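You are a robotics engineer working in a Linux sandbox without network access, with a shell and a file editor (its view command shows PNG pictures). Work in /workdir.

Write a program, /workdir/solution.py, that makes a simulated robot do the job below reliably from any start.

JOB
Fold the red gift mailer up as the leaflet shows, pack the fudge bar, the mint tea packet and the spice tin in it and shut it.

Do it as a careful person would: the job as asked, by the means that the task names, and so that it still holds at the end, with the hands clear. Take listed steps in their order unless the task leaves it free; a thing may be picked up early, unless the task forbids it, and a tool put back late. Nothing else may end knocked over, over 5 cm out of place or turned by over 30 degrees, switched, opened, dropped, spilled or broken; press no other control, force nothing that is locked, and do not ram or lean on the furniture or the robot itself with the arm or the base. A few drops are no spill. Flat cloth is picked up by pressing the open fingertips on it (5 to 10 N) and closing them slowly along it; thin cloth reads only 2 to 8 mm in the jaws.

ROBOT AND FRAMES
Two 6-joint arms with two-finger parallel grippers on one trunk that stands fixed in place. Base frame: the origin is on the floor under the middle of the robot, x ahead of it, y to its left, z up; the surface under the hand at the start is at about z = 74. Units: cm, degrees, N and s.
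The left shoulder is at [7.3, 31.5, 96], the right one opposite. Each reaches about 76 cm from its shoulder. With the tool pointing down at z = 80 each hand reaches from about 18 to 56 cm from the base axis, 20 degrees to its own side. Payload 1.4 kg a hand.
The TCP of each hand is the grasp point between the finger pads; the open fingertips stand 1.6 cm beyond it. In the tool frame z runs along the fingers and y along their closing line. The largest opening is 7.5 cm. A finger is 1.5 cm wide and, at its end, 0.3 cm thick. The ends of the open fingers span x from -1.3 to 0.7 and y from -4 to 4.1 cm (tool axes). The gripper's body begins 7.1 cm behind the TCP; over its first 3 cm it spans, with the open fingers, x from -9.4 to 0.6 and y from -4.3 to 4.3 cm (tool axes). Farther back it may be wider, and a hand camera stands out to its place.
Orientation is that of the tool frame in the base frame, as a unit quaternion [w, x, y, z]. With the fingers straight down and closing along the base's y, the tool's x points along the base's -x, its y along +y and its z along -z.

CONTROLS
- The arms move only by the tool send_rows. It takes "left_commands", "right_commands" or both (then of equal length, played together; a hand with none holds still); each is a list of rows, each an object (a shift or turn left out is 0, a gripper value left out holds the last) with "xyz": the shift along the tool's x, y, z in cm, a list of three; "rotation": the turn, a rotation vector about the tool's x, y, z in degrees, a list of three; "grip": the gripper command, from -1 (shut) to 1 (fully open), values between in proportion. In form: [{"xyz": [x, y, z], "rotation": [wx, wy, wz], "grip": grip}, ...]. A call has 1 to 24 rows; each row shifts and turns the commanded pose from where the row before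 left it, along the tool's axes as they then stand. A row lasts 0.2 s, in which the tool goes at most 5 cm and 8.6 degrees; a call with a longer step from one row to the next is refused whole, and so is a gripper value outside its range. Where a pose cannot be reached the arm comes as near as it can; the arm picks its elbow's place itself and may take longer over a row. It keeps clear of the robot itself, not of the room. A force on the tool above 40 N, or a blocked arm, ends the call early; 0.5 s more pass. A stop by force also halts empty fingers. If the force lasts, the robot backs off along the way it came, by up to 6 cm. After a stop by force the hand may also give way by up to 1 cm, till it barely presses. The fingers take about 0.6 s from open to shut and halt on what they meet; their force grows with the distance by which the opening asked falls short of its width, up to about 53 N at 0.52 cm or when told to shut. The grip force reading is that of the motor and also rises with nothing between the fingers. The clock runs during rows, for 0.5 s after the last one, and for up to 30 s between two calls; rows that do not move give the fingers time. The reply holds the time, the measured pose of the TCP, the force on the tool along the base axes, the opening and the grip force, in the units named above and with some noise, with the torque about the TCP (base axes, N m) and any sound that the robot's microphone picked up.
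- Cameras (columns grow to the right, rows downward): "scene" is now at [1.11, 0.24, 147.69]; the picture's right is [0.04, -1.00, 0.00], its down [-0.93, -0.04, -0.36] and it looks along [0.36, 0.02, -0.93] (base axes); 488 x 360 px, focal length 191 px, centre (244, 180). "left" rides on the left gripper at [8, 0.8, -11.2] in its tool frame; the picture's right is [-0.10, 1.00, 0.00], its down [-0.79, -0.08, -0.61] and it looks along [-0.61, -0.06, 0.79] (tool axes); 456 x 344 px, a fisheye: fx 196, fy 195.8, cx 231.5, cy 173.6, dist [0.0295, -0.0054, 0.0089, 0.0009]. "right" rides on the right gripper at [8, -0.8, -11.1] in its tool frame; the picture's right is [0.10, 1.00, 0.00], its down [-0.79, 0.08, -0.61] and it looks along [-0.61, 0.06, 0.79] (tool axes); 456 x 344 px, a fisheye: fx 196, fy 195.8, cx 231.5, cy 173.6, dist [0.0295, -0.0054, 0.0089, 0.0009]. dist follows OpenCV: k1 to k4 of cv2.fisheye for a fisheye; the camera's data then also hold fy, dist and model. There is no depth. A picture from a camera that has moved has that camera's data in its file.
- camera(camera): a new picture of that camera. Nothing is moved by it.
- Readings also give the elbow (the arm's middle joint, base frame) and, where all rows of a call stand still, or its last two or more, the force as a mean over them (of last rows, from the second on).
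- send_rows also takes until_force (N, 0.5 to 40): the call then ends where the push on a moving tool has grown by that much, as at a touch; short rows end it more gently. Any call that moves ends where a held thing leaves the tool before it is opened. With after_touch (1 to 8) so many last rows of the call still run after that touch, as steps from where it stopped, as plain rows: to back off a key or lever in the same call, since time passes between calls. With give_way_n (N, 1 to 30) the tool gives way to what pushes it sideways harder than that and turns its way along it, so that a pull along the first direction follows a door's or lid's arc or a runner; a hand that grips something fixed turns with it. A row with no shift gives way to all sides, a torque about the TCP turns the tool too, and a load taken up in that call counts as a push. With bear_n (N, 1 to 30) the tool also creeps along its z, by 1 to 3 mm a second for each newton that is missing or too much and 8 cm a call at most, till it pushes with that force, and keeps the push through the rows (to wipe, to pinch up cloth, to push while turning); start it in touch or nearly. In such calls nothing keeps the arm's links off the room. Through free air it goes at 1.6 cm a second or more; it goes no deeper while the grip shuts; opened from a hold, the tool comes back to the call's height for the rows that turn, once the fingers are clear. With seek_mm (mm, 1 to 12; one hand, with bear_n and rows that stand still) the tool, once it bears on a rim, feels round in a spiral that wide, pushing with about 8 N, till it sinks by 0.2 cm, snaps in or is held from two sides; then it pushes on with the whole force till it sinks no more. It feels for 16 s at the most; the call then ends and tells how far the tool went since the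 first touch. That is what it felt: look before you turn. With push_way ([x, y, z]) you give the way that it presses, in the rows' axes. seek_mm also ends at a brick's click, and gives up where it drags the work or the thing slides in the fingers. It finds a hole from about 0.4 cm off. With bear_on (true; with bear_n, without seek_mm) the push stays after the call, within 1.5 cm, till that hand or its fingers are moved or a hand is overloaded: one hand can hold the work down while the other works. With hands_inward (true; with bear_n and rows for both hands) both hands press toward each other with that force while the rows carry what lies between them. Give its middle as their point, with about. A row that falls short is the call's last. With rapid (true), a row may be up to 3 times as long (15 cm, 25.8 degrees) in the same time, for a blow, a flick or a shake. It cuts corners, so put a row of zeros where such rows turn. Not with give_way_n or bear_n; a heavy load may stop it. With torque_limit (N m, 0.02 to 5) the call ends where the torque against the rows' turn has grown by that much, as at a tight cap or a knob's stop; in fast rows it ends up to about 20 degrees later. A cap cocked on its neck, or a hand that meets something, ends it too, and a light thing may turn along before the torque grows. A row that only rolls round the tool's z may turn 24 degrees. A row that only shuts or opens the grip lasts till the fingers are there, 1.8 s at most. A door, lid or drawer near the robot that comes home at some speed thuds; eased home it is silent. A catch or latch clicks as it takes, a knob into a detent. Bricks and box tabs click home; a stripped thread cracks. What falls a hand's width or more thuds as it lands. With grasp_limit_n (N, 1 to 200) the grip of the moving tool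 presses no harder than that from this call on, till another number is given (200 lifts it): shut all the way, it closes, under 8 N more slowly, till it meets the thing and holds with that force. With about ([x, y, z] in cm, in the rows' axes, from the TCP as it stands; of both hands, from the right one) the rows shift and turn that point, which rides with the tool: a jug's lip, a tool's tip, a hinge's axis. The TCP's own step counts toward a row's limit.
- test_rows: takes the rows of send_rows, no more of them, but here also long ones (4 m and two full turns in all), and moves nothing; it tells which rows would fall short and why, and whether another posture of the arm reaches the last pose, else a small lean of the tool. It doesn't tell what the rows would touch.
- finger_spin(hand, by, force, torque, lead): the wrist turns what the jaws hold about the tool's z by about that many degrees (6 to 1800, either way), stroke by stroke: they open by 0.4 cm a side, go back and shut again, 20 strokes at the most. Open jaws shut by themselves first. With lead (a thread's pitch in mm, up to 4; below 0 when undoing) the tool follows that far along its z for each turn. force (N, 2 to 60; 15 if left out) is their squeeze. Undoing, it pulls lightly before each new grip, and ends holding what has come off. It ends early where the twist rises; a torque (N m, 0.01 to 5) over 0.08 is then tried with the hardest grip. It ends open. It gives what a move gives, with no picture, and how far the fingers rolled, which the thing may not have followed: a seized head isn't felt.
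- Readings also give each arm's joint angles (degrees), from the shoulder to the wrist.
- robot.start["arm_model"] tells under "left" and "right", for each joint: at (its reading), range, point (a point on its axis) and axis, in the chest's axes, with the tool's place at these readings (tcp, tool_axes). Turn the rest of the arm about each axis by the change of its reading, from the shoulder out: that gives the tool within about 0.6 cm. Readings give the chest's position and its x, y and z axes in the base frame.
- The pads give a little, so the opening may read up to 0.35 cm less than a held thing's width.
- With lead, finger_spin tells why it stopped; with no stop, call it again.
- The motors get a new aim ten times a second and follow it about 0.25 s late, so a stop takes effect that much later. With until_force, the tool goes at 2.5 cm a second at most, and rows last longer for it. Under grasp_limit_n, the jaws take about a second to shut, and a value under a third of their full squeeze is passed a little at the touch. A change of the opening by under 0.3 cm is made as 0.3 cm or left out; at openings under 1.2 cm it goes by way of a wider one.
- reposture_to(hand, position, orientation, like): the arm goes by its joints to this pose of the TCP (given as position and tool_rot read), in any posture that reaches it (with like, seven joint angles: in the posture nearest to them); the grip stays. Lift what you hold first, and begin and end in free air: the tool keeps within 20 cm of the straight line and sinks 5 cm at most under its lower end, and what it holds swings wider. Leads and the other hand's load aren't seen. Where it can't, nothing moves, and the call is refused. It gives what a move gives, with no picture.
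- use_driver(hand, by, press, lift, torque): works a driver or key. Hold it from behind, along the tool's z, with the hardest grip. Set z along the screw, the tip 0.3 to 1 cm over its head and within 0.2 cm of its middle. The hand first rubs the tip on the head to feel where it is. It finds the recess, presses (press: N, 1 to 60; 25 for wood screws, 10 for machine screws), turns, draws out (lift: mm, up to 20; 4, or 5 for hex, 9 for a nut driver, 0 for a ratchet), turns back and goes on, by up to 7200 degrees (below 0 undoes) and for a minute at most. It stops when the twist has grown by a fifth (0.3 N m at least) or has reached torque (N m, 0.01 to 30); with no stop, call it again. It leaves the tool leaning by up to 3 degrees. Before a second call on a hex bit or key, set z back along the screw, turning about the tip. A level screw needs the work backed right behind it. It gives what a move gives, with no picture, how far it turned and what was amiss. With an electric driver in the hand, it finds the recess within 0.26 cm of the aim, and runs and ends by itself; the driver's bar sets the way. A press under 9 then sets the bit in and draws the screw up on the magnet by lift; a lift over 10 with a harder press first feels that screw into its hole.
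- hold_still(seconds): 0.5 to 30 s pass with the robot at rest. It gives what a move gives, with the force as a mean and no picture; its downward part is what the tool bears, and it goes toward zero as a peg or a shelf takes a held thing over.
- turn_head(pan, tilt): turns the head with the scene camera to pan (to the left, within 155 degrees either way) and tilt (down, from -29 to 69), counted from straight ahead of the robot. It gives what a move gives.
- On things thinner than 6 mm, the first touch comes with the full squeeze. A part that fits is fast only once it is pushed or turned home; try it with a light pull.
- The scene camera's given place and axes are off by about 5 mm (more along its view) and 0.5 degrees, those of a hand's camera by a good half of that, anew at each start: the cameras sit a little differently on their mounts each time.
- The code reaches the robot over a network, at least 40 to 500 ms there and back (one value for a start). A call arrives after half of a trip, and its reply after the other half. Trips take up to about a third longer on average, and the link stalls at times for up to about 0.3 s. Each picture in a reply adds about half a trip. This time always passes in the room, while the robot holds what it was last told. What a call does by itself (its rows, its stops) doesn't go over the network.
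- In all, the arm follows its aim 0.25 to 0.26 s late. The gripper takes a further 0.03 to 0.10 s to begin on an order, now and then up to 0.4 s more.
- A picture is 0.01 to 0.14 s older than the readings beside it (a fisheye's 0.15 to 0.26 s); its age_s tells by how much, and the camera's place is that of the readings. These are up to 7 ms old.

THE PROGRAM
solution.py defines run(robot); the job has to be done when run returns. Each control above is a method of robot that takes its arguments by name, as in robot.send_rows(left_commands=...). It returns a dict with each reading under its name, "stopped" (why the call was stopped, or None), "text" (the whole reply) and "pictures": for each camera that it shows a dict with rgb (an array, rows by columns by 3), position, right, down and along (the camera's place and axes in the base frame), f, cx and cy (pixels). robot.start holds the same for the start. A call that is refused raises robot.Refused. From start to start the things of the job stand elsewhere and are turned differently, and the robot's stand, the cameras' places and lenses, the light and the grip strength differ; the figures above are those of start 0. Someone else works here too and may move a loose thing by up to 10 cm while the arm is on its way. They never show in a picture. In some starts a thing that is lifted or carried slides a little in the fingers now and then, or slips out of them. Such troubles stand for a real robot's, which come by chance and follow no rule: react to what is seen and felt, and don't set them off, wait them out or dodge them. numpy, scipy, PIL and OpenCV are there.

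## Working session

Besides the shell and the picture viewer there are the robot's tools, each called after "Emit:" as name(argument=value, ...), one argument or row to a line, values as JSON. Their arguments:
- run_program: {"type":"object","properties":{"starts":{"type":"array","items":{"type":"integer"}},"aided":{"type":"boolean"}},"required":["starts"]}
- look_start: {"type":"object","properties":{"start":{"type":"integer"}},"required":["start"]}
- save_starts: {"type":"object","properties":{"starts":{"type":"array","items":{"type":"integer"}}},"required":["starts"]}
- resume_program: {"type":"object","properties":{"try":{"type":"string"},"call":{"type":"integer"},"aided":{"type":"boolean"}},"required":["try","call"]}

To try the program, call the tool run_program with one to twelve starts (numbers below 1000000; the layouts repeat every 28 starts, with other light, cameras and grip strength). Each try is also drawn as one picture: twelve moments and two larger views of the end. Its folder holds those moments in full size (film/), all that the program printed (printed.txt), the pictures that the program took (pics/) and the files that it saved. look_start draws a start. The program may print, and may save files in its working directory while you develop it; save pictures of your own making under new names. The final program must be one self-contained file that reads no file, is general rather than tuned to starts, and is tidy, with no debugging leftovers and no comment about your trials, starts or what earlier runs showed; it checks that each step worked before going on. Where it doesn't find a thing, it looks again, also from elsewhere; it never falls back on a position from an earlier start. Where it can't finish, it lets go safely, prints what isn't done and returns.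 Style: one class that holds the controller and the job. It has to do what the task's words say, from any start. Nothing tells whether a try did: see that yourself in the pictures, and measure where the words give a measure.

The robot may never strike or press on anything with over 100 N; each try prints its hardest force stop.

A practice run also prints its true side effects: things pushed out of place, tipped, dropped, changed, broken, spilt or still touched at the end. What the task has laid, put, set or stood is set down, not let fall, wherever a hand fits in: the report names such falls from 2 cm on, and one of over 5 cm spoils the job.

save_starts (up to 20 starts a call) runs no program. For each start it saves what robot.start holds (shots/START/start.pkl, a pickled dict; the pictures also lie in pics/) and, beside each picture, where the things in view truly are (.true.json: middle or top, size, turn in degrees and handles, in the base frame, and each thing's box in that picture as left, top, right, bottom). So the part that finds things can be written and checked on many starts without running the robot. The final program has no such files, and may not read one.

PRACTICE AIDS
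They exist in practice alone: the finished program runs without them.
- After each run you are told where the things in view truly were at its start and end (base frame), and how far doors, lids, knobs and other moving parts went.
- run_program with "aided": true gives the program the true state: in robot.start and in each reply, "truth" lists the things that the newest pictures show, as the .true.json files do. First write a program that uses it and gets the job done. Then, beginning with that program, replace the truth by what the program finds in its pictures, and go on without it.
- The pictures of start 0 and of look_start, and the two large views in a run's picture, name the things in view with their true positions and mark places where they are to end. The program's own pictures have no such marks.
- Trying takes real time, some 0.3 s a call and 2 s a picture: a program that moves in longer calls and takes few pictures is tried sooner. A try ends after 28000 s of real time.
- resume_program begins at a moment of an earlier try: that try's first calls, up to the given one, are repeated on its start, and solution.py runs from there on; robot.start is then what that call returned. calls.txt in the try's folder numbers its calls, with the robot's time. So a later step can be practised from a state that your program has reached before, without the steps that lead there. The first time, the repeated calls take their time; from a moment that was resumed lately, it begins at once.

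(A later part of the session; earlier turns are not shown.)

```bash
cd /workdir; cat src/40_fold.py src/70_job.py
```

```text
    # ---------------------------------------------------------------- holding and lifting panels

    def hold(self, hand, x, y, rot, grip=-1, force=21.):
        """Pins the mailer to the table with the fingertips, no harder than the soft arm can bear."""
        self.travel(hand, dict(at=(x, y, self.headroom()), rot=rot), offset=NOSE, grip=grip)
        q = self.route(hand, [self.placed(hand, dict(at=(x, y, 0)))], NOSE)[-1][0]
        force = min(force, 11.8 / np.linalg.norm(self.compliance(hand, q, NOSE)[2]))
        self.work(hand, dict(at=(x, y, 1.2)), dict(at=(x, y, .3), pace=.5), dict(push=(0, 0, -force)), offset=NOSE)
        self.pinned[hand] = -force * UP, NOSE
        self.expect_tip(0, 0)
        before = self.x[:2].copy()
        self.look(1.5)
        self.log(f'hold {force:.0f}', hand, NOSE)
        if np.linalg.norm(self.x[:2] - before) > 2.5:
            raise Trouble('the blank has moved')

    def headroom(self):
        """The height at which the fingers pass over the base, which the lid's weight may tip up."""
        return 14. if self.angle('front') > 45 else 9.

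    def unhold(self, hand):
        self.pinned.pop(hand, None)
        x, y, _ = self.local(hand, NOSE)
        self.work(hand, dict(at=(x, y, .5)), dict(at=(x, y, self.headroom())), offset=NOSE)
        self.expect_tip(8, .85 * self.angle('back') * (self.angle('back') < 45))

    def wait(self, seconds):
        self.reading = self.robot.hold_still(seconds=seconds)

    def urge(self, hand, stop, offset, most):
        """Pushes harder and harder, up to some force, while a stiff crease keeps the finger short of a stop."""
        way = unit(stop['push'])
        for force in np.arange(np.linalg.norm(stop['push']) + 2, most, 2):
            if (stop['at'] - self.local(hand, offset)) @ way > .2:
                self.work(hand, dict(stop, push=force * way, rows=3), offset=offset)

    def seat(self, hand, edge, outward, rot, offset, force):
        """Sets a fingertip on the table and presses it on a flat panel's edge, to lift that by friction."""
        start = edge + .9 * outward
        self.travel(hand, dict(at=start + [0, 0, 5], rot=rot), offset=offset, grip=1)
        self.work(hand, dict(at=start + [0, 0, .8]), dict(at=start, pace=.4), dict(push=(0, 0, -5), rows=2),
                  dict(at=edge, push=-3 * outward - 4 * UP, rows=3), dict(push=-force * outward - 6 * UP, rows=3),
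                  dict(push=-force * outward, rows=2), offset=offset)
        self.log('seated', hand, offset)

    def hook_stop(self, edge, axes, side, moment, reach, depth, tilt):
        """Where a finger goes to bear on the far edge of a panel that turns about x: on its pad, or, steeper, its tip.

        side is 1 for a panel behind its crease and -1 for one in front, reach its length and tilt the pad's lean.
        """
        along = side * axes[:, 1]
        slope = np.degrees(np.arctan2(along[2], side * along[1])) % 360
        if 85 - tilt < slope < 300:
            return dict(at=edge - depth * along, push=moment / (reach - depth) * axes[:, 2], pace=1.2)
        down, rise = np.array([0, -side * np.tan(np.radians(tilt)), -1]), np.radians(tilt + 5)
        force = moment / reach / np.sin(np.radians(slope) + rise) + np.interp(slope, (20, 55), (2.5, 0)) * (moment > 0)
        return dict(at=edge + down * np.clip(edge[2] - .1, 0, depth), pace=1,
                    push=min(force, 7) * np.array([0, -side * np.cos(rise), np.sin(rise)]))

    # ---------------------------------------------------------------- front and back walls

    def wing_stop(self, back, load=1., tip=0., moment=22.):
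        """The stop that holds the back wall at an angle by the root of a wing, with the base tipped forward."""
        edge, axes = bent('lid', (9.9, 22.85, 0), back=back, lid=self.angle('lid') + 9 * load)
        pivot, tipped = np.array([0, -5.65, 0]), about((1, 0, 0), tip)
        depth = np.interp(tip, (0, 10), (2, 3))
        stop = self.hook_stop(pivot + tipped @ (edge - pivot), tipped @ axes, 1, moment * load, 17.4, depth, 5)
        return dict(stop, rot=about(UP, -np.interp(stop['at'][1], (10, 21), (0, 20))) @ aim(0, 40, 5))

    def hook_wing(self, hand):
        stop = self.wing_stop(self.angle('back'), 0)
        behind = stop['at'] + [.8, 2, 0]
        self.travel(hand, dict(at=behind + [6, -1, 3], rot=stop['rot']), offset=FAR_PAD, grip=1)
        self.work(hand, dict(at=behind, pace=1.2), stop, dict(push=(0, np.interp(self.angle('back'), (10, 40), (-3, -1)), 0), rows=2),
                  offset=FAR_PAD)

    def leave_wing(self, hand, stops):
        """Lets the lid back along some stops, and draws the hand off to the side."""
        stops = [dict(stop, push=(0, 0, 0), pace=2) for stop in stops]
        last = stops[-1]['at']
        self.work(hand, *stops, dict(at=last + [1, 1.5, 0]), dict(at=last + [11, 1.5, 3]), offset=FAR_PAD)

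    def crease_back(self, hand, force=6.):
        """Lifts the lid by friction on a wing's edge, so that its creases keep a bend."""
        self.hold(OTHER[hand], 0, -2.5, aim(0, 35))
        edge, outward = np.array([10.2, 22.66, 0]), heading(70.3)
        self.seat(hand, edge, outward, about(UP, -20) @ aim(0, 40, 5), FAR_PAD, force)
        stops = []
        for angle in (2, 5, 9, 14, 20, 26, 32, 38, 44):
            at, axes = bent('lid', edge, back=angle, lid=min(.4 * angle, 9))
            inward = min(force, 1.3 / np.tan(np.radians(max(angle - 6, 1))))
            stops.append(dict(at=at, push=1.3 * bent('back', edge, back=1.1 * angle)[1][:, 2] - inward * unit(at * [0, 1, 1] + [6, -5.65, 0]),
                              pace=.7))
        self.work(hand, *stops, offset=FAR_PAD)
        self.log('lifted', hand, FAR_PAD)
        self.wait(3)
        at = self.local(hand, FAR_PAD)
        self.work(hand, dict(at=at + [0, 1, 0]), dict(at=at + [4, 2, 0]), dict(at=at + [12, 0, 2]), offset=FAR_PAD)
        self.expect(7, back=13, lid=0)
        self.look()
        self.unhold(OTHER[hand])

    def crease_front(self, hand):
        """Pins the front wall and tips the rest of the blank up, so that the front crease keeps a bend."""
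        self.hold(OTHER[hand], 0, -7.8, aim(0, 25))
        back = self.angle('back')
        self.hook_wing(hand)
        stages = (back + 2, 0), (20, 0), (30, 0), (37, 6), (42, 13), (46, 21), (50, 29), (52, 37), (52, 44)
        self.work(hand, *[self.wing_stop(angle, 1, tip, 18) for angle, tip in stages], offset=FAR_PAD)
        self.log('tipped', hand, FAR_PAD)
        self.wait(4)
        self.work(hand, self.wing_stop(30, .5, 22, 16), offset=FAR_PAD)
        self.unhold(OTHER[hand])
        self.leave_wing(hand, [self.wing_stop(angle, 0, tip) for angle, tip in ((24, 12), (18, 5), (15, 0))])
        self.expect(9, front=16)
        self.expect(6, back=max(back, 15))
        self.look(2)

    def front_stop(self, angle, moment=22.):
        edge, axes = bent('front', (4, -12.95, 0), front=angle)
        tilt, depth = np.interp(angle, (25, 70), (3, 12)), np.clip(edge[2] - .4, .3, 1.7)
        return dict(self.hook_stop(edge, axes, -1, moment, 7.3, depth, tilt), rot=about(UP, tilt - 12) @ aim(0, 25, -tilt))

    def fold_front(self, hand, target=136):
        """Sweeps the front wall well past upright, since it springs back."""
        self.hold(OTHER[hand], 4, 3.6, aim(0, 35, 8))
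        start = self.angle('front')
        first = self.front_stop(start, 0)
        self.travel(hand, dict(first, at=(23, -6, 12)), dict(first, at=first['at'] + [0, -.3, 6]), offset=NEAR_PAD, grip=1)
        self.work(hand, dict(at=first['at'] + [0, -1.2, 2.5]), dict(at=first['at'] + [0, -1.2, 0], pace=1), dict(first, pace=.6),
                  dict(push=(0, 3, 0), rows=2),
                  *[self.front_stop(angle) for angle in np.linspace(start + 5, target, 14)], offset=NEAR_PAD)
        self.urge(hand, self.front_stop(target), NEAR_PAD, 9)
        self.log('over', hand, NEAR_PAD)
        self.wait(8)
        self.log('held', hand, NEAR_PAD)
        stops = [self.front_stop(angle, 0) for angle in np.linspace(target, 55, 6)]
        self.work(hand, *stops, dict(at=stops[-1]['at'] + [3, -1, 7]), dict(at=(20, -10, 14)), offset=NEAR_PAD)
        self.expect(15, front=78)
        self.look()
        self.unhold(OTHER[hand])

    def sweep_wing(self, hand, target):
        start = self.angle('back')
        self.hook_wing(hand)
        self.work(hand, self.wing_stop(start + 3), *[self.wing_stop(angle) for angle in np.linspace(start + 14, target, 10)],
                  offset=FAR_PAD)
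        self.log('swept', hand, FAR_PAD)

    def raise_back(self, hand, target=72):
        """Sweeps the back wall up by a wing, as far as the lid keeps clear of a hand on the base."""
        self.hold(OTHER[hand], 4, -1.5, aim(0, 35))
        self.sweep_wing(hand, target)
        self.wait(3)
        self.leave_wing(hand, [self.wing_stop(angle, 0) for angle in np.linspace(target, .5 * target, 6)])
        self.expect(9, back=32)
        self.expect(4, lid=self.angle('lid'))
        self.look()
        self.unhold(OTHER[hand])

    def back_stop(self, angle, moment=24.):
        at, axes = bent('back', (7, 11.7, -.3), back=angle)
        return dict(at=at, push=moment / 6 * axes[:, 2], pace=1)

    def fold_back(self, hand, target=152):
        """Sweeps the back wall over by a wing, then slides down onto the wall itself and presses it nearly flat."""
        self.hold(OTHER[hand], 20.6, 0, aim(-90), grip=.2, force=26)
        self.sweep_wing(hand, 130)
        at, axes = bent('lid', (7, 19, -.3), back=132, lid=self.angle('lid') + 9)
        self.work(hand, dict(self.wing_stop(130), pad=NOSE), dict(at=at, push=1.8 * axes[:, 2], pace=1), self.back_stop(134),
                  offset=FAR_PAD)
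        self.log('slid', hand, NOSE)
        self.work(hand, *[self.back_stop(angle) for angle in np.linspace(140, target, 4)], offset=NOSE)
        self.log('over', hand, NOSE)
        self.urge(hand, self.back_stop(target), NOSE, 22)
        self.log(f'urged {np.linalg.norm(self.force[hand]):.0f}', hand, NOSE)
        self.wait(8)
        stops = [dict(self.back_stop(angle, 0), rot=aim(0, 45, lean)) for angle, lean in ((145, 5), (130, 8), (115, 15))]
        self.work(hand, *stops, dict(self.back_stop(115), at=stops[-1]['at'] + [4, 0, 0], push=(0, 0, 0)), offset=NOSE)
        self.log('back', hand, NOSE)
        self.work(hand, dict(at=(17, 5, 7)), dict(at=(22, 3, 10), rot=aim(0, 40)), offset=NOSE)
        self.expect(10, back=90, lid=0)
        self.expect(6, front=self.angle('front') + 5)
        for side in HANDS:
            self.expect(15, side, back_ear=-22)
        self.look(1)
        self.unhold(OTHER[hand])

    # ---------------------------------------------------------------- ears and sides

    def take_front(self, hand, force=14.):
        """Holds the mailer by its front wall, upright and pressed on the table, and draws it to the best place."""
        if self.front_holder == hand:
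            return
        self.free_hands()
        rot = aim(0, 38, self.angle('front') - 87 if self.done else -3)
        self.travel(hand, dict(at=(18, -6, 14), rot=rot), grip=.2)
        self.look(1)
        y = bent('front', (0, -11.5, 0), front=self.angle('front'))[0][1]
        upright = y if self.done else -5.9
        self.work(hand, dict(at=(4, y, 9.5)), dict(at=(3.2, y, 4.2), pace=1.2), dict(at=(3.2, upright, 4.2), pace=.5))
        self.set_grip(hand, -1, grasp_limit_n=200)
        self.front_holder = hand
        if np.abs(self.x[:2] - BOX_PLACE).max() > 1 or abs(np.cos(self.x[5])) > .04:
            self.x[[0, 1, 5]] = *BOX_PLACE, -np.pi / 2
            self.work(hand, dict(at=(3.2, upright, 4.2), rot=rot, pace=.7))
        self.work(hand, dict(push=(0, 0, -force)))
        self.pinned[hand] = -force * UP, TIP
        self.expect(3, front=self.angle('front') if self.done else 87)
        self.look(1)
        self.log(f"front held {self.reading[hand + '_gripper_width']}", hand)

    def leave_front(self):
        hand, self.front_holder = self.front_holder, None
        self.pinned.pop(hand, None)
        x, y, z = self.local(hand)
        self.work(hand, dict(at=(x, y, z)))
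        self.set_grip(hand, .2)
        self.work(hand, dict(at=(x + 1, y - .5, 9.5)), dict(at=(18, y, 14)))

    def free_hands(self):
        if self.front_holder:
            self.leave_front()
        self.park(*HANDS)

    def ear_stop(self, wall, angle, load=1.):
        """The finger bears low on the ear, where it bends the wall least."""
        side, height = -1 if wall == 'front' else 1, 1.3
        at, axes = bent(wall + '_ear', (13, side * (5.65 + height), -.6), **{wall: self.angle(wall), wall + '_ear': angle})
        yaw = np.interp(angle, (60, 150), (0, -24) if wall == 'back' else (0, -6))
        push = np.interp(angle, (80, 130), (2.4, 1.8)) * (axes[:, 2] + np.interp(angle, (50, 110), (.1, -.3)) * UP)
        return dict(at=at, rot=about(UP, yaw) @ aim(-90, 60), push=load * push, pace=1)

    def lean_back(self, hand):
        """Leans the back wall outward a little, so that its ears don't drag on the flat sides."""
        self.travel(hand, dict(at=(18, 0, 9), rot=about(UP, -50) @ aim(-90, 58)), grip=-1)
        self.work(hand, dict(at=(7, 1.5, 6)), dict(at=(7, 6.6, 5.3), pace=1), dict(at=(7, 2, 6)), dict(at=(20, 1, 9)))
        self.expect(6, back=min(self.angle('back') - 8, 80))
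        self.look()

    def fold_ear(self, hand, wall):
        """Pokes an ear round, well into the box, since it springs back."""
        self.take_front(OTHER[hand])
        if wall == 'back' and self.angle('back') > 84:
            self.lean_back(hand)
        start, target = self.angle(f'{hand} {wall} ear'), 162 if wall == 'back' else 156
        first = self.ear_stop(wall, start - 8, 0)
        first['at'] += [0, (-1 if wall == 'front' else 1) * (1.5 - 1.5 * np.sin(np.radians(min(start, 0)))), 0]
        self.travel(hand, dict(first, at=first['at'] + [7, 0, 3]), grip=-1)
        stops = [self.ear_stop(wall, angle) for angle in np.linspace(start, target, 11)]
        self.work(hand, dict(first, pace=1.5), *stops[:6])
        if np.linalg.norm(stops[5]['at'] - self.local(hand)) > 2.2:
            self.work(hand, dict(at=self.local(hand) + [9, 0, 2]))
            self.expect(4, back=self.angle('back') + 8 * (wall == 'back'))
            return self.look()
        self.work(hand, *stops[6:])
        self.log('over', hand)
        self.wait(6)
        self.log('held', hand)
        stops = [dict(self.ear_stop(wall, angle, 0), pace=2) for angle in np.linspace(target - 20, 75, 4)]
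        self.work(hand, *stops, dict(at=stops[-1]['at'] + [9, 0, 3]))
        self.expect(15, hand, **{wall + '_ear': 93})
        self.expect(5, back=self.angle('back') - 5 * (wall == 'back'))
        self.look()

    def crease_side(self, hand, target=57., force=7., y=-3.):
        """Lifts a side's far edge by friction, so that it stays high enough for a finger to get under."""
        def stop(angle, along, across):
            at, axes = bent('inner', (24.2, y, .1), top=.27 * angle, inner=.73 * angle)
            return dict(at=at, rot=aim(-90, 9, -angle / 4), push=across * axes[:, 2] - along * axes[:, 0], pace=.6)

        pad = np.array([.1, -3.75, 1.6])
        self.seat(hand, np.array([24.2, y, 0]), np.array([1, 0, 0]), aim(-90, 9), pad, force)
        self.work(hand, *[stop(angle, np.interp(angle, (20, 55), (force, 3)), 1.9) for angle in np.linspace(4, target, 9)], offset=pad)
        self.log('lifted', hand, pad)
        self.wait(3)
        self.work(hand, *[dict(stop(angle, 0, 0), pace=1.5) for angle in (.7 * target, .4 * target)], offset=pad)
        self.work(hand, dict(at=self.local(hand, pad) + [8, 0, 1]), dict(at=(33, y, 8)), offset=pad)
        self.expect(10, hand, inner=20)
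        self.expect(2, hand, top=0, outer=0)
        self.look()

    def straighten_back(self, hand):
        """Pushes the back wall upright again, where its crease's friction keeps it."""
        self.take_front(OTHER[hand])
        rot, behind = about(UP, 8) @ aim(-90, 60), bent('back', (0, 11, -3), back=self.angle('back'))[0][1]
        self.travel(hand, dict(at=(17, behind, 6), rot=rot), grip=-1)
        self.work(hand, dict(at=(7.3, behind, 4.5), pace=2), dict(at=(7.3, 6.4, 4.5), pace=.7))
        self.log('straight', hand)
        self.work(hand, dict(at=(7.3, 8.3, 4.5)), dict(at=(17, 8.3, 6)))
        self.expect(5, back=88)
        self.look()

    def roll_side(self, hand, y=-2.3):
        """Raises an outer wall, then rolls its inner wall over between the fingers and squeezes it home."""
        def under(outer, radius):
            at, axes = bent('outer', (9.33 + radius, y, -.2), outer=outer)
            return dict(at=at, push=14 / radius * axes[:, 2], pace=.9)

        def over(roll, top, radius, lean, width=0.):
            way, face = heading(90 + roll)[[0, 2, 1]], heading(roll)[[0, 2, 1]]
            at = np.array([9.33, y, 7.45]) + .68 * heading(90 + top)[[0, 2, 1]] + radius * way + CARD / 2 * face
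            width = max(width, (9.55 - at[0]) / np.cos(np.radians(lean)))
            return dict(at=at, rot=aim(-90, lean, -21), pad=np.array([0, width / 2, 1.6]), pace=.7,
                        push=-face * np.interp(roll, (10, 35), (2, 15 / (radius + .6))) * [roll < 90, 0, 1])

        self.travel(hand, dict(at=(29, y, 3), rot=aim(-90, 55, -20)), grip=-1)
        self.work(hand, dict(at=(25, y, .9)), dict(at=(19, y, 1.1), pace=1.5))
        self.log('under', hand)
        self.work(hand, *[under(*stage) for stage in ((25, 8), (38, 6.5), (50, 6), (62, 6), (75, 6), (87, 6.5))])
        self.log('up', hand)
        last = TIP
        for stage in ((8, 0, 1.5, 55, 3), (35, 20, 1.6, 50, 3.5), (55, 38, 1.6, 42, 3.5), (75, 55, 1.6, 32, 3.5),
                      (100, 75, 1.7, 20), (120, 85, 2.2, 12), (135, 88, 3.5, 8), (150, 88, 4.5, 3, 3.3)):
            stop = over(*stage)
            self.work(hand, stop, offset=last)
            last = stop['pad']
            self.log(f"{stage[0]} {self.reading[hand + '_gripper_width']}", hand, last)
        self.work(hand, dict(at=(8.2, -1.3, 1.1), rot=aim(-90, 0, -21), pace=.6))
        self.set_grip(hand, -1, grasp_limit_n=30)
        self.work(hand, dict(at=(8.6, -1.3, 1.1), rows=6))
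        self.log(f"squeezed {self.reading[hand + '_gripper_width']}", hand)

    def latch_side(self, hand, pinch=7., force=22.):
        """A gentle pinch brings the tabs over their slots, and a press on the ridge clicks them home."""
        self.set_grip(hand, -.3)
        self.work(hand, dict(at=(8.7, -1.3, 2.2), rot=aim(-90, 0, -21)))
        self.set_grip(hand, -1, grasp_limit_n=pinch)
        self.wait(1.5)
        self.log(f"pinched {self.reading[hand + '_gripper_width']}", hand)
        x = self.local(hand)[0] + .1
        self.set_grip(hand, -.3, grasp_limit_n=200)
        self.log('open', hand)
        self.work(hand, dict(at=(x, -1.3, 9.5)), dict(at=(x, -.5, 9.5), grip=-1, rows=4), dict(at=(x, -.5, 7.8), pace=.6),
                  dict(push=(0, 0, -force), rows=6))
        self.log(f"pressed {self.reading.get('heard')}", hand)
        self.work(hand, dict(at=(x, -.5, 8)), dict(at=(x + 1, -1.5, 11)), dict(at=(22, -4, 13)))
        self.expect(2, hand, outer=90, front_ear=90, back_ear=90)
        self.expect(5, hand, top=85, inner=95)
        self.expect(2, front=89, back=89)
        self.look()

    # ---------------------------------------------------------------- the job

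    def recover(self):
        """Lets go of everything, parks the hands and looks the mailer over."""
        for hand in sorted(HANDS, key=lambda hand: hand in self.pinned):
            self.pinned.pop(hand, None)
            try:
                x, y, z = self.local(hand)
                if z < 14:
                    self.work(hand, dict(at=(x, y, z)))
                    self.set_grip(hand, max(self.reading[hand + '_gripper_width'] / 3.75 - 1, -.3), grasp_limit_n=200)
                    self.work(hand, dict(at=(x + 5 * (10 < x < 30), y, max(z, 11))), dict(at=(max(x + 5, 20), y, 14)))
            except Trouble:
                self.settle(hand)
            self.park(hand)
        self.front_holder = None

    def insist(self, what, done, step, *arguments, tries=4):
        """Repeats a step till it is seen to have worked."""
        for _ in range(tries):
            if not done():
                self.log(f'>> {what}')
                try:
                    step(*arguments)
                except Trouble as trouble:
                    self.log(f'TROUBLE {trouble}')
                    self.recover()
                    if self.blank_place:
                        self.look(3)
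        if not done():
            raise Trouble(what)

    def place_blank(self):
        """Brings the blank to where the hands reach all of it; once it is creased, roughly there will do.

        Gives the hand that is nearer to its wing.
        """
        slack = 1 if self.angle('back') < 5 else 3.5
        if not self.treats or self.x[0] < 34.2 or self.misplaced(complex(*self.x[:2]), self.x[5], self.blank_place, slack) > 0:
            self.park(*HANDS)
            self.clear_table(self.blank_place)
            self.look(3)
            self.align(self.blank_place)
        return min(HANDS, key=lambda hand: self.homeward(hand, self.placed(hand, dict(at=(10, 23, 0)))['at']))

    def raise_front(self):
        hand = self.place_blank()
        (self.fold_front if self.angle('front') > 10 else self.crease_front if self.angle('back') > 5 else self.crease_back)(hand)

    def raise_rear(self):
        hand = self.place_blank()
        (self.fold_back if self.angle('back') > 22 else self.raise_back)(hand)

    def close_side(self, hand):
        self.take_front(OTHER[hand])
        if self.angle(hand + ' inner') < 12:
            return self.crease_side(hand)
        if self.angle('back') < 85:
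            self.straighten_back(hand)
        clicks = self.clicks
        self.roll_side(hand)
        self.latch_side(hand)
        if self.clicks > clicks:
            self.done.add(hand)

    def close_lid(self, hand):
        self.take_front(OTHER[hand])
        self.catch_flap(hand)
        self.leave_front()
        self.park(OTHER[hand])
        self.shut_lid(hand)
        self.expect(4, lid=90, flap=90)
        self.look(1)

    def do_job(self):
        self.insist('the blank is not found', lambda: self.blank_place, self.calibrate)
        self.insist('the front wall is not up', lambda: self.angle('front') > 70, self.raise_front, tries=9)
        self.insist('the back wall is not up', lambda: self.angle('back') > 80, self.raise_rear, tries=6)
        for hand in reversed(HANDS):
            if hand in self.done:
                continue
            for wall in ('back', 'front'):
                self.insist(f'the {hand} {wall} ear is not in', lambda: self.angle(f'{hand} {wall} ear') > 82, self.fold_ear, hand, wall)
            self.insist(f'the {hand} side is not latched', lambda: hand in self.done, self.close_side, hand)
        self.insist('the tuck flap is not bent', lambda: self.angle('flap') > 58, self.bend_flap, 'left')
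        if self.treats:
            self.free_hands()
        for name in TREATS:
            self.insist(f'the {name} is not packed', lambda: name not in self.treats, self.pack, name, tries=6)
        for hand in HANDS:
            self.insist(f'the {hand} wing is not folded', lambda: self.angle(hand + ' wing') > 90, self.fold_wing, hand)
        self.insist('the lid is not shut', lambda: self.lid_lean() > 84, self.close_lid, 'right')
        self.free_hands()
```

```bash
cd /workdir; cat src/20_see.py src/30_start.py
```

```text
    # ---------------------------------------------------------------- the mailer's model

    def build_model(self):
        """Samples the panels' edges, and draws a map that tells the panel at each place of the flat blank."""
        self.panel_map = np.full((1000, 1100), -1, np.int16)
        points, normals, panels = [], [], []
        self.moved_by = np.zeros((len(NAMES), len(NAMES)), bool)
        for i, (name, (parent, _, _, outline)) in enumerate(PANELS.items()):
            outline = np.array(outline, float)
            cv2.fillPoly(self.panel_map, [np.round((outline + [27.5, 16]) * 320 - 8).astype(np.int32)], i, shift=4)
            if parent:
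                self.moved_by[i] = self.moved_by[NAMES.index(parent)]
                self.moved_by[i, i] = True
            for a, b in zip(outline, np.roll(outline, -1, 0)):
                count = int(np.linalg.norm(b - a) / .7)
                along = unit(b - a)
                for t in (np.arange(count) + 1) / (count + 1):
                    points.append([*(a + (b - a) * t), CARD / 2])
                    normals.append([along[1], -along[0], 0])
                    panels.append(i)
        self.edge_points, self.edge_normals, self.edge_panels = np.array(points), np.array(normals), np.array(panels)

    def frame(self, x=None):
        """Origin and axes of the mailer."""
        x = self.x if x is None else x
        return x[:3] + TABLE * UP, turn([x[3], x[4], 0]) @ turn(x[5] * UP)

    def angle(self, name):
        return np.degrees(self.x[CREASE[name]])

    def unfold(self, x):
        """For each panel the map from the flat blank to the base frame, and the twist of its crease."""
        shift, rot = self.frame(x)
        rots, shifts, twists = [rot], [shift], [np.zeros(6)]
        for name in NAMES[1:]:
            parent, pivot, axis, _ = PANELS[name]
            i, pivot, axis = NAMES.index(parent), np.array([*pivot, CARD / 2]), np.array([*axis, 0.])
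            at, way = rots[i] @ pivot + shifts[i], rots[i] @ axis
            rots.append(rots[i] @ turn(axis * x[CREASE[name]]))
            shifts.append(at - rots[-1] @ pivot)
            twists.append(np.r_[way, cross(at, way)])
        return np.array(rots), np.array(shifts), np.array(twists)

    def cast(self, rots, shifts, origin, rays):
        """The nearest panel (-1 for none) that each ray meets, and its distance."""
        starts = np.einsum('kij,ki->kj', rots, origin - shifts)[:, None]
        ways = rays @ rots
        depth = (CARD / 2 - starts[..., 2]) / np.where(np.abs(ways[..., 2]) < 1e-6, 1e-6, ways[..., 2])
        cells = np.clip((starts[..., :2] + depth[..., None] * ways[..., :2] + [27.5, 16]) * 20, 0, [1099, 999]).astype(int)
        hit = (self.panel_map[cells[..., 1], cells[..., 0]] == np.arange(len(NAMES))[:, None]) & (depth > 0)
        depth = np.where(hit, depth, np.inf)
        return np.where(hit.any(0), depth.argmin(0), -1), depth.min(0)

    # ---------------------------------------------------------------- cameras

    def shoot(self, camera):
        """Takes a picture and keeps with it what the fitting needs."""
        view = dict(self.robot.camera(camera=camera)['pictures'][camera], name=camera)
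        view['at'] = np.array(view['position'], float)
        view['axes'] = Rotation.from_matrix(np.column_stack([view['right'], view['down'], view['along']])).as_matrix()
        view['error'] = np.zeros(7)
        view['arms'] = {hand: (self.joints(hand), self.reading[hand + '_gripper_width']) for hand in HANDS}
        if camera in HANDS:
            view['q'] = self.read_joints(camera)
            view['bend'] = self.bend(camera, view['q'])
            p, rot = self.chain(camera, view['q'])[:2]
            view['at'], view['axes'] = (view['at'] - p) @ rot, rot.T @ view['axes']
        return self.develop(view)

    def develop(self, view):
        rgb = cv2.GaussianBlur(view['rgb'].astype(np.float32), (0, 0), .7)
        view['light'] = np.log(rgb.sum(2) + 20)
        view['red'] = rgb[..., 0] - 1.25 * rgb[..., 1]
        view['redness'] = (rgb[..., 0] - rgb[..., 1]) / (rgb[..., 0] + rgb[..., 1] + 10)
        view['clear'] = self.clear_of_robot(view)
        tint = -np.diff(np.log(rgb + 6))
        pixel = self.pixels(view, self.table_grid(1, 0)[22:-22, 28:56])
        pixel = pixel[(sample(view['clear'], pixel) > 0) & (sample(view['redness'], pixel) < .28)]
        for i, name in enumerate(('warm', 'yellow')):
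            view[name] = tint[..., i] - (np.median(sample(tint[..., i], pixel)) if len(pixel) else 0)
        return view

    def place_camera(self, view, x=None):
        """A view's camera pose, the pose of what carries it, and the twists of its mount and of the view's own error."""
        x = self.x if x is None else x
        name = view['name']
        if name in HANDS:
            p, rot, points, axes = self.chain(name, view['q'] + view['bend'] + x[OFFSET[name]] + view['error'][:6])
        else:
            p, rot = np.zeros(3), np.eye(3)
        mount = x[MOUNT[name]] + (0 if name in HANDS else view['error'][:6])
        at, look = p + rot @ (view['at'] + mount[:3]), rot @ turn(mount[3:]) @ view['axes']
        mount_twists = np.block([[np.zeros((3, 3)), rot.T], [rot.T, cross(at, rot.T)]])
        return at, look, (p, rot), mount_twists, np.hstack([axes, cross(points, axes)]) if name in HANDS else mount_twists

    def project(self, view, local, x=None):
        """Pixels of points given in a camera's own axes."""
        scale = 1 + (self.x if x is None else x)[LENS[view['name']]]
        if view.get('model') == 'fisheye':
            radius = np.hypot(local[..., 0], local[..., 1]) + 1e-9
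            theta = np.minimum(np.arctan2(radius, local[..., 2]), 1.5)
            scale = scale * theta * np.polyval([*view['dist'][::-1], 1], theta ** 2) / radius
        else:
            scale = scale / np.maximum(local[..., 2], 1)
        return local[..., :2] * scale[..., None] * [view['f'], view.get('fy', view['f'])] + [view['cx'], view['cy']]

    def pixels(self, view, points):
        at, look = self.place_camera(view)[:2]
        return self.project(view, (points - at) @ look)

    def clear_of_robot(self, view):
        """Mask of the pixels that neither the arms nor the fisheye's rim hide."""
        height, width = view['rgb'].shape[:2]
        mask = np.zeros((height, width), np.uint8)
        mask[4:-4, 4:-4] = 1
        if view['name'] in HANDS:
            mask &= cv2.circle(np.zeros_like(mask), (width // 2, height // 2), width // 2 - 10, 1, -1)
        at, look = self.place_camera(view)[:2]
        for hand, (q, opening) in view['arms'].items():
            p, rot, points, _ = self.chain(hand, q)
            own = hand == view['name']
            if own:
                p, rot = self.place_camera(view)[2]
            for hull in self.hand_hulls(opening)[:4 if own else 5]:
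                local = (p + hull @ rot.T - at) @ look
                local = np.concatenate([local + (local[:, None] - local) * t for t in (0, .25, .5)]).reshape(-1, 3)
                local = local[unit(local)[:, 2] > .15]
                if len(local) > 2:
                    corners = cv2.convexHull(np.round(self.project(view, local)).astype(np.int32))
                    cv2.fillConvexPoly(mask, corners, 0)
                    cv2.polylines(mask, [corners], True, 0, 7)
            for a, b in [] if own else zip(points[1:5], points[2:6]):
                for local in (np.linspace(a, b, 10) - at) @ look:
                    if unit(local)[2] > .2:
                        radius = view['f'] * 4.8 / max(np.linalg.norm(local), 6)
                        cv2.circle(mask, tuple(int(v) for v in self.project(view, local)), int(radius), 0, -1)
        return mask

    # ---------------------------------------------------------------- fitting the model to pictures

    def visible_edges(self, view, x, rots, shifts):
        """The model's edge points that a view should show: place, panel, pixel, outward normal and kind."""
        at, look = self.place_camera(view, x)[:2]
        rot, panels = rots[self.edge_panels], self.edge_panels
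        middle = np.einsum('nij,nj->ni', rot, self.edge_points) + shifts[panels]
        outward, face = np.einsum('nij,nj->ni', rot, self.edge_normals), rot[:, :, 2]
        distance = np.linalg.norm(middle - at, axis=1)
        ray = (middle - at) / distance[:, None]
        slant = (ray * face).sum(1)
        points = middle - face * np.sign(slant)[:, None] * CARD / 2
        across = unit(cross(ray, cross(face, outward)))
        across *= np.sign((across * outward).sum(1))[:, None]
        pixel = self.project(view, (points - at) @ look, x)
        along = unit(self.project(view, (points + .05 * cross(face, outward) - at) @ look, x) - pixel)
        normal = along[:, ::-1] * [1, -1]
        normal *= np.sign(((self.project(view, (points + .05 * across - at) @ look, x) - pixel) * normal).sum(1))[:, None]
        margin = across * (2.5 / view['f'])
        inside, _ = self.cast(rots, shifts, at, ray - margin)
        outside, behind = self.cast(rots, shifts, at, ray + margin)
        beyond, _ = self.cast(rots, shifts, at, ray + 2 * margin)
        contrast = np.abs((face * rots[outside, :, 2]).sum(1)) < .8
        silhouette = (outside < 0) & (beyond < 0)
        overlap = (outside >= 0) & (outside != panels) & ((behind > distance + 2) | contrast & (behind > distance - 1))
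        keep = (inside == panels) & (np.abs(slant) > .12) & (silhouette | overlap) & (((points - at) @ look)[:, 2] > 1)
        for reach in (-3, 3):
            keep &= sample(view['clear'], pixel + reach * normal) > 0
        return points[keep], panels[keep], pixel[keep], normal[keep], silhouette[keep]

    def edge_strength(self, view, pixel, normal, silhouette, steps):
        """How much each place along the normals looks like the edge: red to not red, or a step of light."""
        places = pixel[:, None] + steps[:, None] * normal[:, None]
        red, light = sample(view['red'], places), sample(view['light'], places)
        inner = sample(view['red'], places - 2.5 * normal[:, None])
        is_red = sample(view['redness'], places - 2.5 * normal[:, None]) > .3
        stays_red = sample(view['redness'], places + 2.5 * normal[:, None]) > .3
        fall = -gaussian_filter1d(red, 1.2, order=1, mode='nearest') * 6 / np.maximum(inner, 15)
        step = np.abs(gaussian_filter1d(light, 1.2, order=1, mode='nearest')) * 30
        strength = np.where(silhouette[:, None], fall * ~stays_red, np.minimum(step, .6 + .1 * step) * stays_red)
        return strength * is_red * (sample(view['clear'], places) > 0)

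    def best_step(self, strength, steps, reach):
        """Offset of the likeliest edge along each normal, and its strength."""
        peaks = (strength[:, 1:-1] >= strength[:, :-2]) & (strength[:, 1:-1] >= strength[:, 2:])
        best = (peaks * strength[:, 1:-1] * np.exp(-.5 * (steps[1:-1] / reach) ** 2)).argmax(1) + 1
        before, peak, after = (strength[np.arange(len(best)), best + k] for k in (-1, 0, 1))
        between = np.clip(.5 * (after - before) / np.maximum(2 * peak - before - after, 1e-6), -.5, .5)
        return steps[best] + .5 * between, peak

    def finger_edges(self, view, x, steps, reach):
        """Matches the open fingers' outlines, which tell how the camera sits on the hand."""
        at, look, (p, rot) = self.place_camera(view, x)[:3]
        points, normals = [], []
        for side in (1, -1):
            for i, (a, b) in enumerate(np.array(FINGER_EDGES) * [1, side, 1]):
                line = p + np.linspace(a, b, 2 + int(np.linalg.norm(b - a) / .5)) @ rot.T
                pixel = self.project(view, (line - at) @ look, x)
                normal = unit(np.gradient(pixel, axis=0))[:, ::-1] * [1, -1]
                points.append(line)
                normals.append(normal * np.sign(normal[:, :1]) * side * (1 if i < 2 else -1))
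        points, normal = np.vstack(points), np.vstack(normals)
        places = self.project(view, (points - at) @ look, x)[:, None] + steps[:, None] * normal[:, None]
        rise = gaussian_filter1d(sample(view['rgb'][..., 0].astype(np.float32), places), 1.6, order=1, mode='nearest') / 15
        found, strength = self.best_step(rise, steps, reach)
        return points, normal, found, np.clip(2 * strength - .6, 0, 1)

    def wrenches(self, view, x, points, normal):
        """How far each edge moves along its normal in the picture, for a twist of its point and for the lens."""
        at, look = self.place_camera(view, x)[:2]
        local = (points - at) @ look
        pixel = self.project(view, local, x)
        pull = np.stack([((self.project(view, local + .01 * row, x) - pixel) * normal).sum(1) for row in look], 1) * 100
        return np.hstack([cross(points, pull), pull]), ((pixel - [view['cx'], view['cy']]) * normal).sum(1)

    def fit(self, views, reaches=(6, 4, 3, 2, 1.5, 1.5), start=None, fingers=False):
        """Fits the estimate to the edges in some views. Gives the state, its covariance and the edges' agreement."""
        x = (self.x if start is None else start).copy()
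        size = SIZE + 7 * len(views)
        prior = np.zeros((size, size))
        prior[:SIZE, :SIZE] = np.linalg.inv(self.cov)
        for i, view in enumerate(views):
            spread = np.radians([.12, .12, .15, .25, .25, .3]) if view['name'] in HANDS else [.03] * 3 + [.0005] * 3
            own = np.arange(7) + SIZE + 7 * i
            prior[own, own] = np.r_[spread, .3] ** -2.
            view['error'] = np.zeros(7)
        for reach in reaches:
            steps = np.arange(-2 * reach - 1, 2 * reach + 1.1, .5)
            rots, shifts, twists = self.unfold(x)
            pose_twists = np.block([[np.zeros((3, 3)), np.eye(3)], [np.eye(3), cross(shifts[0], np.eye(3))]])
            normal_matrix = prior.copy()
            gradient = -prior @ np.concatenate([x - self.x] + [view['error'] for view in views])
            seen, matched = np.zeros(len(NAMES)), np.zeros(len(NAMES))
            for i, view in enumerate(views):
                name, own = view['name'], SIZE + 7 * i
                mount_twists, own_twists = self.place_camera(view, x)[3:]
                points, panels, pixel, normal, silhouette = self.visible_edges(view, x, rots, shifts)
                found, strength = self.best_step(self.edge_strength(view, pixel, normal, silhouette, steps), steps, reach)
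                miss = found - view['error'][6] * silhouette
                trust = np.clip(3 * strength - .6, 0, 1) * np.where(silhouette, 1, .3)
                wrench, zoom = self.wrenches(view, x, points, normal)
                jac = np.zeros((len(points), size))
                jac[:, POSE] = wrench @ pose_twists.T
                jac[:, 6:22] = (wrench @ twists.T * self.moved_by[panels])[:, 1:]
                jac[:, MOUNT[name]] = -wrench @ mount_twists.T
                jac[:, own:own + 6] = -wrench @ own_twists.T
                jac[:, own + 6], jac[:, LENS[name]] = silhouette, zoom
                if name in HANDS:
                    jac[:, OFFSET[name]] = jac[:, own:own + 6]
                np.add.at(seen, panels, np.where(silhouette, 1, .3))
                np.add.at(matched, panels, trust * (np.abs(miss) < 1.5))
                if fingers and name in HANDS:
                    points, normal, finger_miss, finger_trust = self.finger_edges(view, x, steps, reach)
                    wrench, zoom = self.wrenches(view, x, points, normal)
                    more = np.zeros((len(points), size))
                    more[:, MOUNT[name]], more[:, LENS[name]] = -wrench @ mount_twists.T, zoom
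                    jac, miss, trust = np.vstack([jac, more]), np.r_[miss, finger_miss], np.r_[trust, finger_trust]
                weight = trust / (1 + (miss / (.6 * reach)) ** 2) ** 2 / max(1, .6 * reach) ** 2
                normal_matrix += (jac.T * weight) @ jac
                gradient += jac.T @ (weight * miss)
            step = np.linalg.solve(normal_matrix, gradient)
            x += step[:SIZE]
            for i, view in enumerate(views):
                view['error'] = view['error'] + step[SIZE + 7 * i:SIZE + 7 * i + 7]
        return dict(x=x, cov=np.linalg.inv(normal_matrix)[:SIZE, :SIZE], seen=seen, matched=matched,
                    share=matched.sum() / (seen.sum() + 1), errors=[view['error'] for view in views])

    def accept(self, views, result):
        self.x, self.cov = result['x'], result['cov']
        for view, error in zip(views, result['errors']):
            view['error'] = error
            if view['name'] in HANDS:
                self.drift[view['name']] = error[:6]

    def doubt(self, shift):
        """Widens the estimate of the mailer's place by some cm, and of its creases a little."""
        self.cov[POSE, POSE] += np.diag(np.square([shift, shift, 0, 0, 0, shift / 12]))
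        self.cov[6:22, 6:22] += np.diag(np.radians(np.where(np.abs(self.x[6:22]) > .05, 1.5, .3)) ** 2)

    def expect(self, spread, hand='', **angles):
        """Sets creases, those of a side for its hand, to the angles that a move should have left them at."""
        for name, angle in angles.items():
            i = CREASE[name if name in CREASE else f"{hand} {name.replace('_', ' ')}"]
            self.cov[i] = self.cov[:, i] = 0
            self.x[i], self.cov[i, i] = np.radians(angle), np.radians(spread) ** 2

    def expect_tip(self, spread, angle):
        """Sets how far the base is tipped up about its back crease, by the weight of the lid."""
        way = np.r_[5.65, -heading(np.degrees(self.x[5]))[:2]]
        self.cov[2:5] = self.cov[:, 2:5] = 0
        self.x[2:5], self.cov[2:5, 2:5] = np.radians(angle) * way, np.radians(spread) ** 2 * np.outer(way, way) + 1e-6 * np.eye(3)

    def table_grid(self, cell, height=CARD):
        xs, ys = np.meshgrid(np.arange(5, 95, cell), np.arange(-70, 70, cell))
        return np.stack([xs, ys, np.full_like(xs, TABLE + height)], -1)

    def search(self, view, turns):
        """Slides and turns the mailer's silhouette over the scene picture; gives the state that covers the red best."""
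        cell, x = .7, self.x.copy()
        grid = self.table_grid(cell)
        pixel = self.pixels(view, grid)
        red = (np.where(sample(view['redness'], pixel) > .3, 1, -1) * sample(view['clear'], pixel)).astype(np.float32)
        red = cv2.copyMakeBorder(red, 48, 48, 48, 48, cv2.BORDER_CONSTANT, value=0)
        at = self.place_camera(view)[0]
        patch = np.stack([*np.meshgrid(np.arange(-48, 49) * cell, np.arange(-48, 49) * cell), np.zeros((97, 97))], -1)
        rays = unit(patch + [x[0], x[1], TABLE + CARD] - at).reshape(-1, 3)
        best = -np.inf, x
        for change in turns:
            trial = x.copy()
            trial[5] += np.radians(change)
            shape = (self.cast(*self.unfold(trial)[:2], at, rays)[0] >= 0).reshape(97, 97).astype(np.float32)
            scores = cv2.matchTemplate(red, shape, cv2.TM_CCORR)
            row, column = np.unravel_index(scores.argmax(), scores.shape)
            if scores[row, column] > best[0]:
                trial[:2] = grid[row, column, :2]
                best = scores[row, column], trial
        return best[1]

    def look(self, shift=.4):
        """Brings the estimate up to date, after the mailer may have moved by some cm. Gives the head's view."""
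        hands = [hand for hand in HANDS if shift < 3 and abs(self.point(hand)[1]) < 41]
        if hands:
            self.wait(.5)
        self.doubt(shift)
        views = [self.shoot(camera) for camera in ('scene', *hands)]
        self.update(views, shift)
        return views[0]

    def update(self, views, shift):
        if shift > 2:
            self.x = self.search(views[0], range(-32, 33, 4))
        self.accept(views, self.fit(views))
    # ---------------------------------------------------------------- moves in the mailer's frame

    def ground(self):
        """The mailer's frame as it would lie flat on the table."""
        return np.array([*self.x[:2], TABLE]), turn(self.x[5] * UP)

    def placed(self, hand, stop, frame=None):
        """A stop written for the right hand in the mailer's frame, as one for this hand in the base frame."""
        origin, axes = frame or self.ground()
        axes, stop = axes * [SIDE[hand], 1, 1], dict(stop)
        if 'at' in stop:
            stop['at'] = origin + axes @ np.asarray(stop['at'], float)
        if 'rot' in stop:
            stop['rot'] = axes @ stop['rot'] * [1, SIDE[hand], 1]
        if 'push' in stop:
            stop['push'] = axes @ np.asarray(stop['push'], float)
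        if 'pad' in stop:
            stop['pad'] = np.asarray(stop['pad']) * [1, SIDE[hand], 1]
        return stop

    def work(self, hand, *stops, offset=TIP, pace=2.5, grip=None, **options):
        offset = np.asarray(offset) * [1, SIDE[hand], 1]
        self.move(hand, *[self.placed(hand, stop) for stop in stops], offset=offset, pace=pace, grip=grip, **options)

    def local(self, hand, offset=TIP):
        """Where a tool point is in the mailer's frame, mirrored for the left hand."""
        origin, axes = self.ground()
        return (self.point(hand, np.asarray(offset) * [1, SIDE[hand], 1]) - origin) @ axes * [SIDE[hand], 1, 1]

    def reach(self, hand, *stops, offset=TIP, grip=None, **options):
        """Takes a hand by its joints through stops in the base frame."""
        goals = [self.posture(hand, stop['at'], stop['rot'], offset) for stop in stops]
        if any(goal is None for goal in goals):
            raise Trouble(f"the {hand} hand cannot reach {np.round(stops[-1]['at']).tolist()}")
        self.play({hand: self.swing(hand, goals, grip)}, **options)

    def travel(self, hand, *stops, offset=TIP, grip=None, frame=None, **options):
        self.reach(hand, *[self.placed(hand, stop, frame) for stop in stops], offset=np.asarray(offset) * [1, SIDE[hand], 1],
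                   grip=grip, **options)

    def square(self, x=0., y=0.):
        """The frame of a mailer that lies at (x, y) with its lid away from the robot."""
        return np.array([x, y, TABLE]), about(UP, -90)

    def park(self, *hands):
        routes = {}
        for hand in hands:
            stop = self.placed(hand, dict(at=(44, 29, 17), rot=aim(-90, 10, -10)), self.square())
            if np.linalg.norm(self.point(hand) - stop['at']) > 2:
                routes[hand] = self.swing(hand, [self.posture(hand, stop['at'], stop['rot'])], 1)
        if routes:
            self.play(routes)

    # ---------------------------------------------------------------- finding the blank

    def find_blank(self):
        """Finds the flat blank from the head, wherever it lies and however it is turned."""
        view = self.shoot('scene')
        self.x[:2] = 42, 0
        self.x = self.search(view, range(0, 360, 4))
        self.doubt(3)
        result = self.fit([view])
        if result['share'] < .5:
            raise Trouble('the blank is not in sight')
        self.accept([view], result)
        return view

    def calibrate(self):
        """Learns the errors of the arms and the cameras from pictures of the flat blank, which must lie still."""
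        self.park(*HANDS)
        self.reading = self.robot.turn_head(pan=0, tilt=60)
        self.find_blank()
        origin, axes = self.frame()
        middle = origin + axes @ [0, 5, 0]
        frame = self.square(np.clip(middle[0] - 4, 35, 38), np.clip(middle[1], -4, 4))
        views = []
        for hand in HANDS:
            for at, rot in (((8, 6, 10), aim(0, 40, -20)), ((2, 2, 12), aim(0, 15)), ((3, 8, 10), aim(-90, 0, -15)),
                            ((9, 4, 8), aim(-60, 10, 5)), ((8, 4, 9), aim(-150, 25))):
                self.travel(hand, dict(at=at, rot=rot), frame=frame)
                views.append(self.steady_shot(hand))
            self.park(hand)
        views.append(self.find_blank())
        result = self.fit(views, (14, 12, 10, 8, 6, 5, 4, 3, 3, 2, 2, 1.5, 1.5, 1.5), fingers=True)
        self.log(f"calibrated {result['share']:.2f}")
        if result['share'] > .7 and np.abs(self.frame()[0] - origin).max() < 1 and np.abs(self.frame()[1] - axes).max() < .05:
            self.accept(views, result)
            self.survey(views[-1])
            self.blank_place = self.work_place()
```

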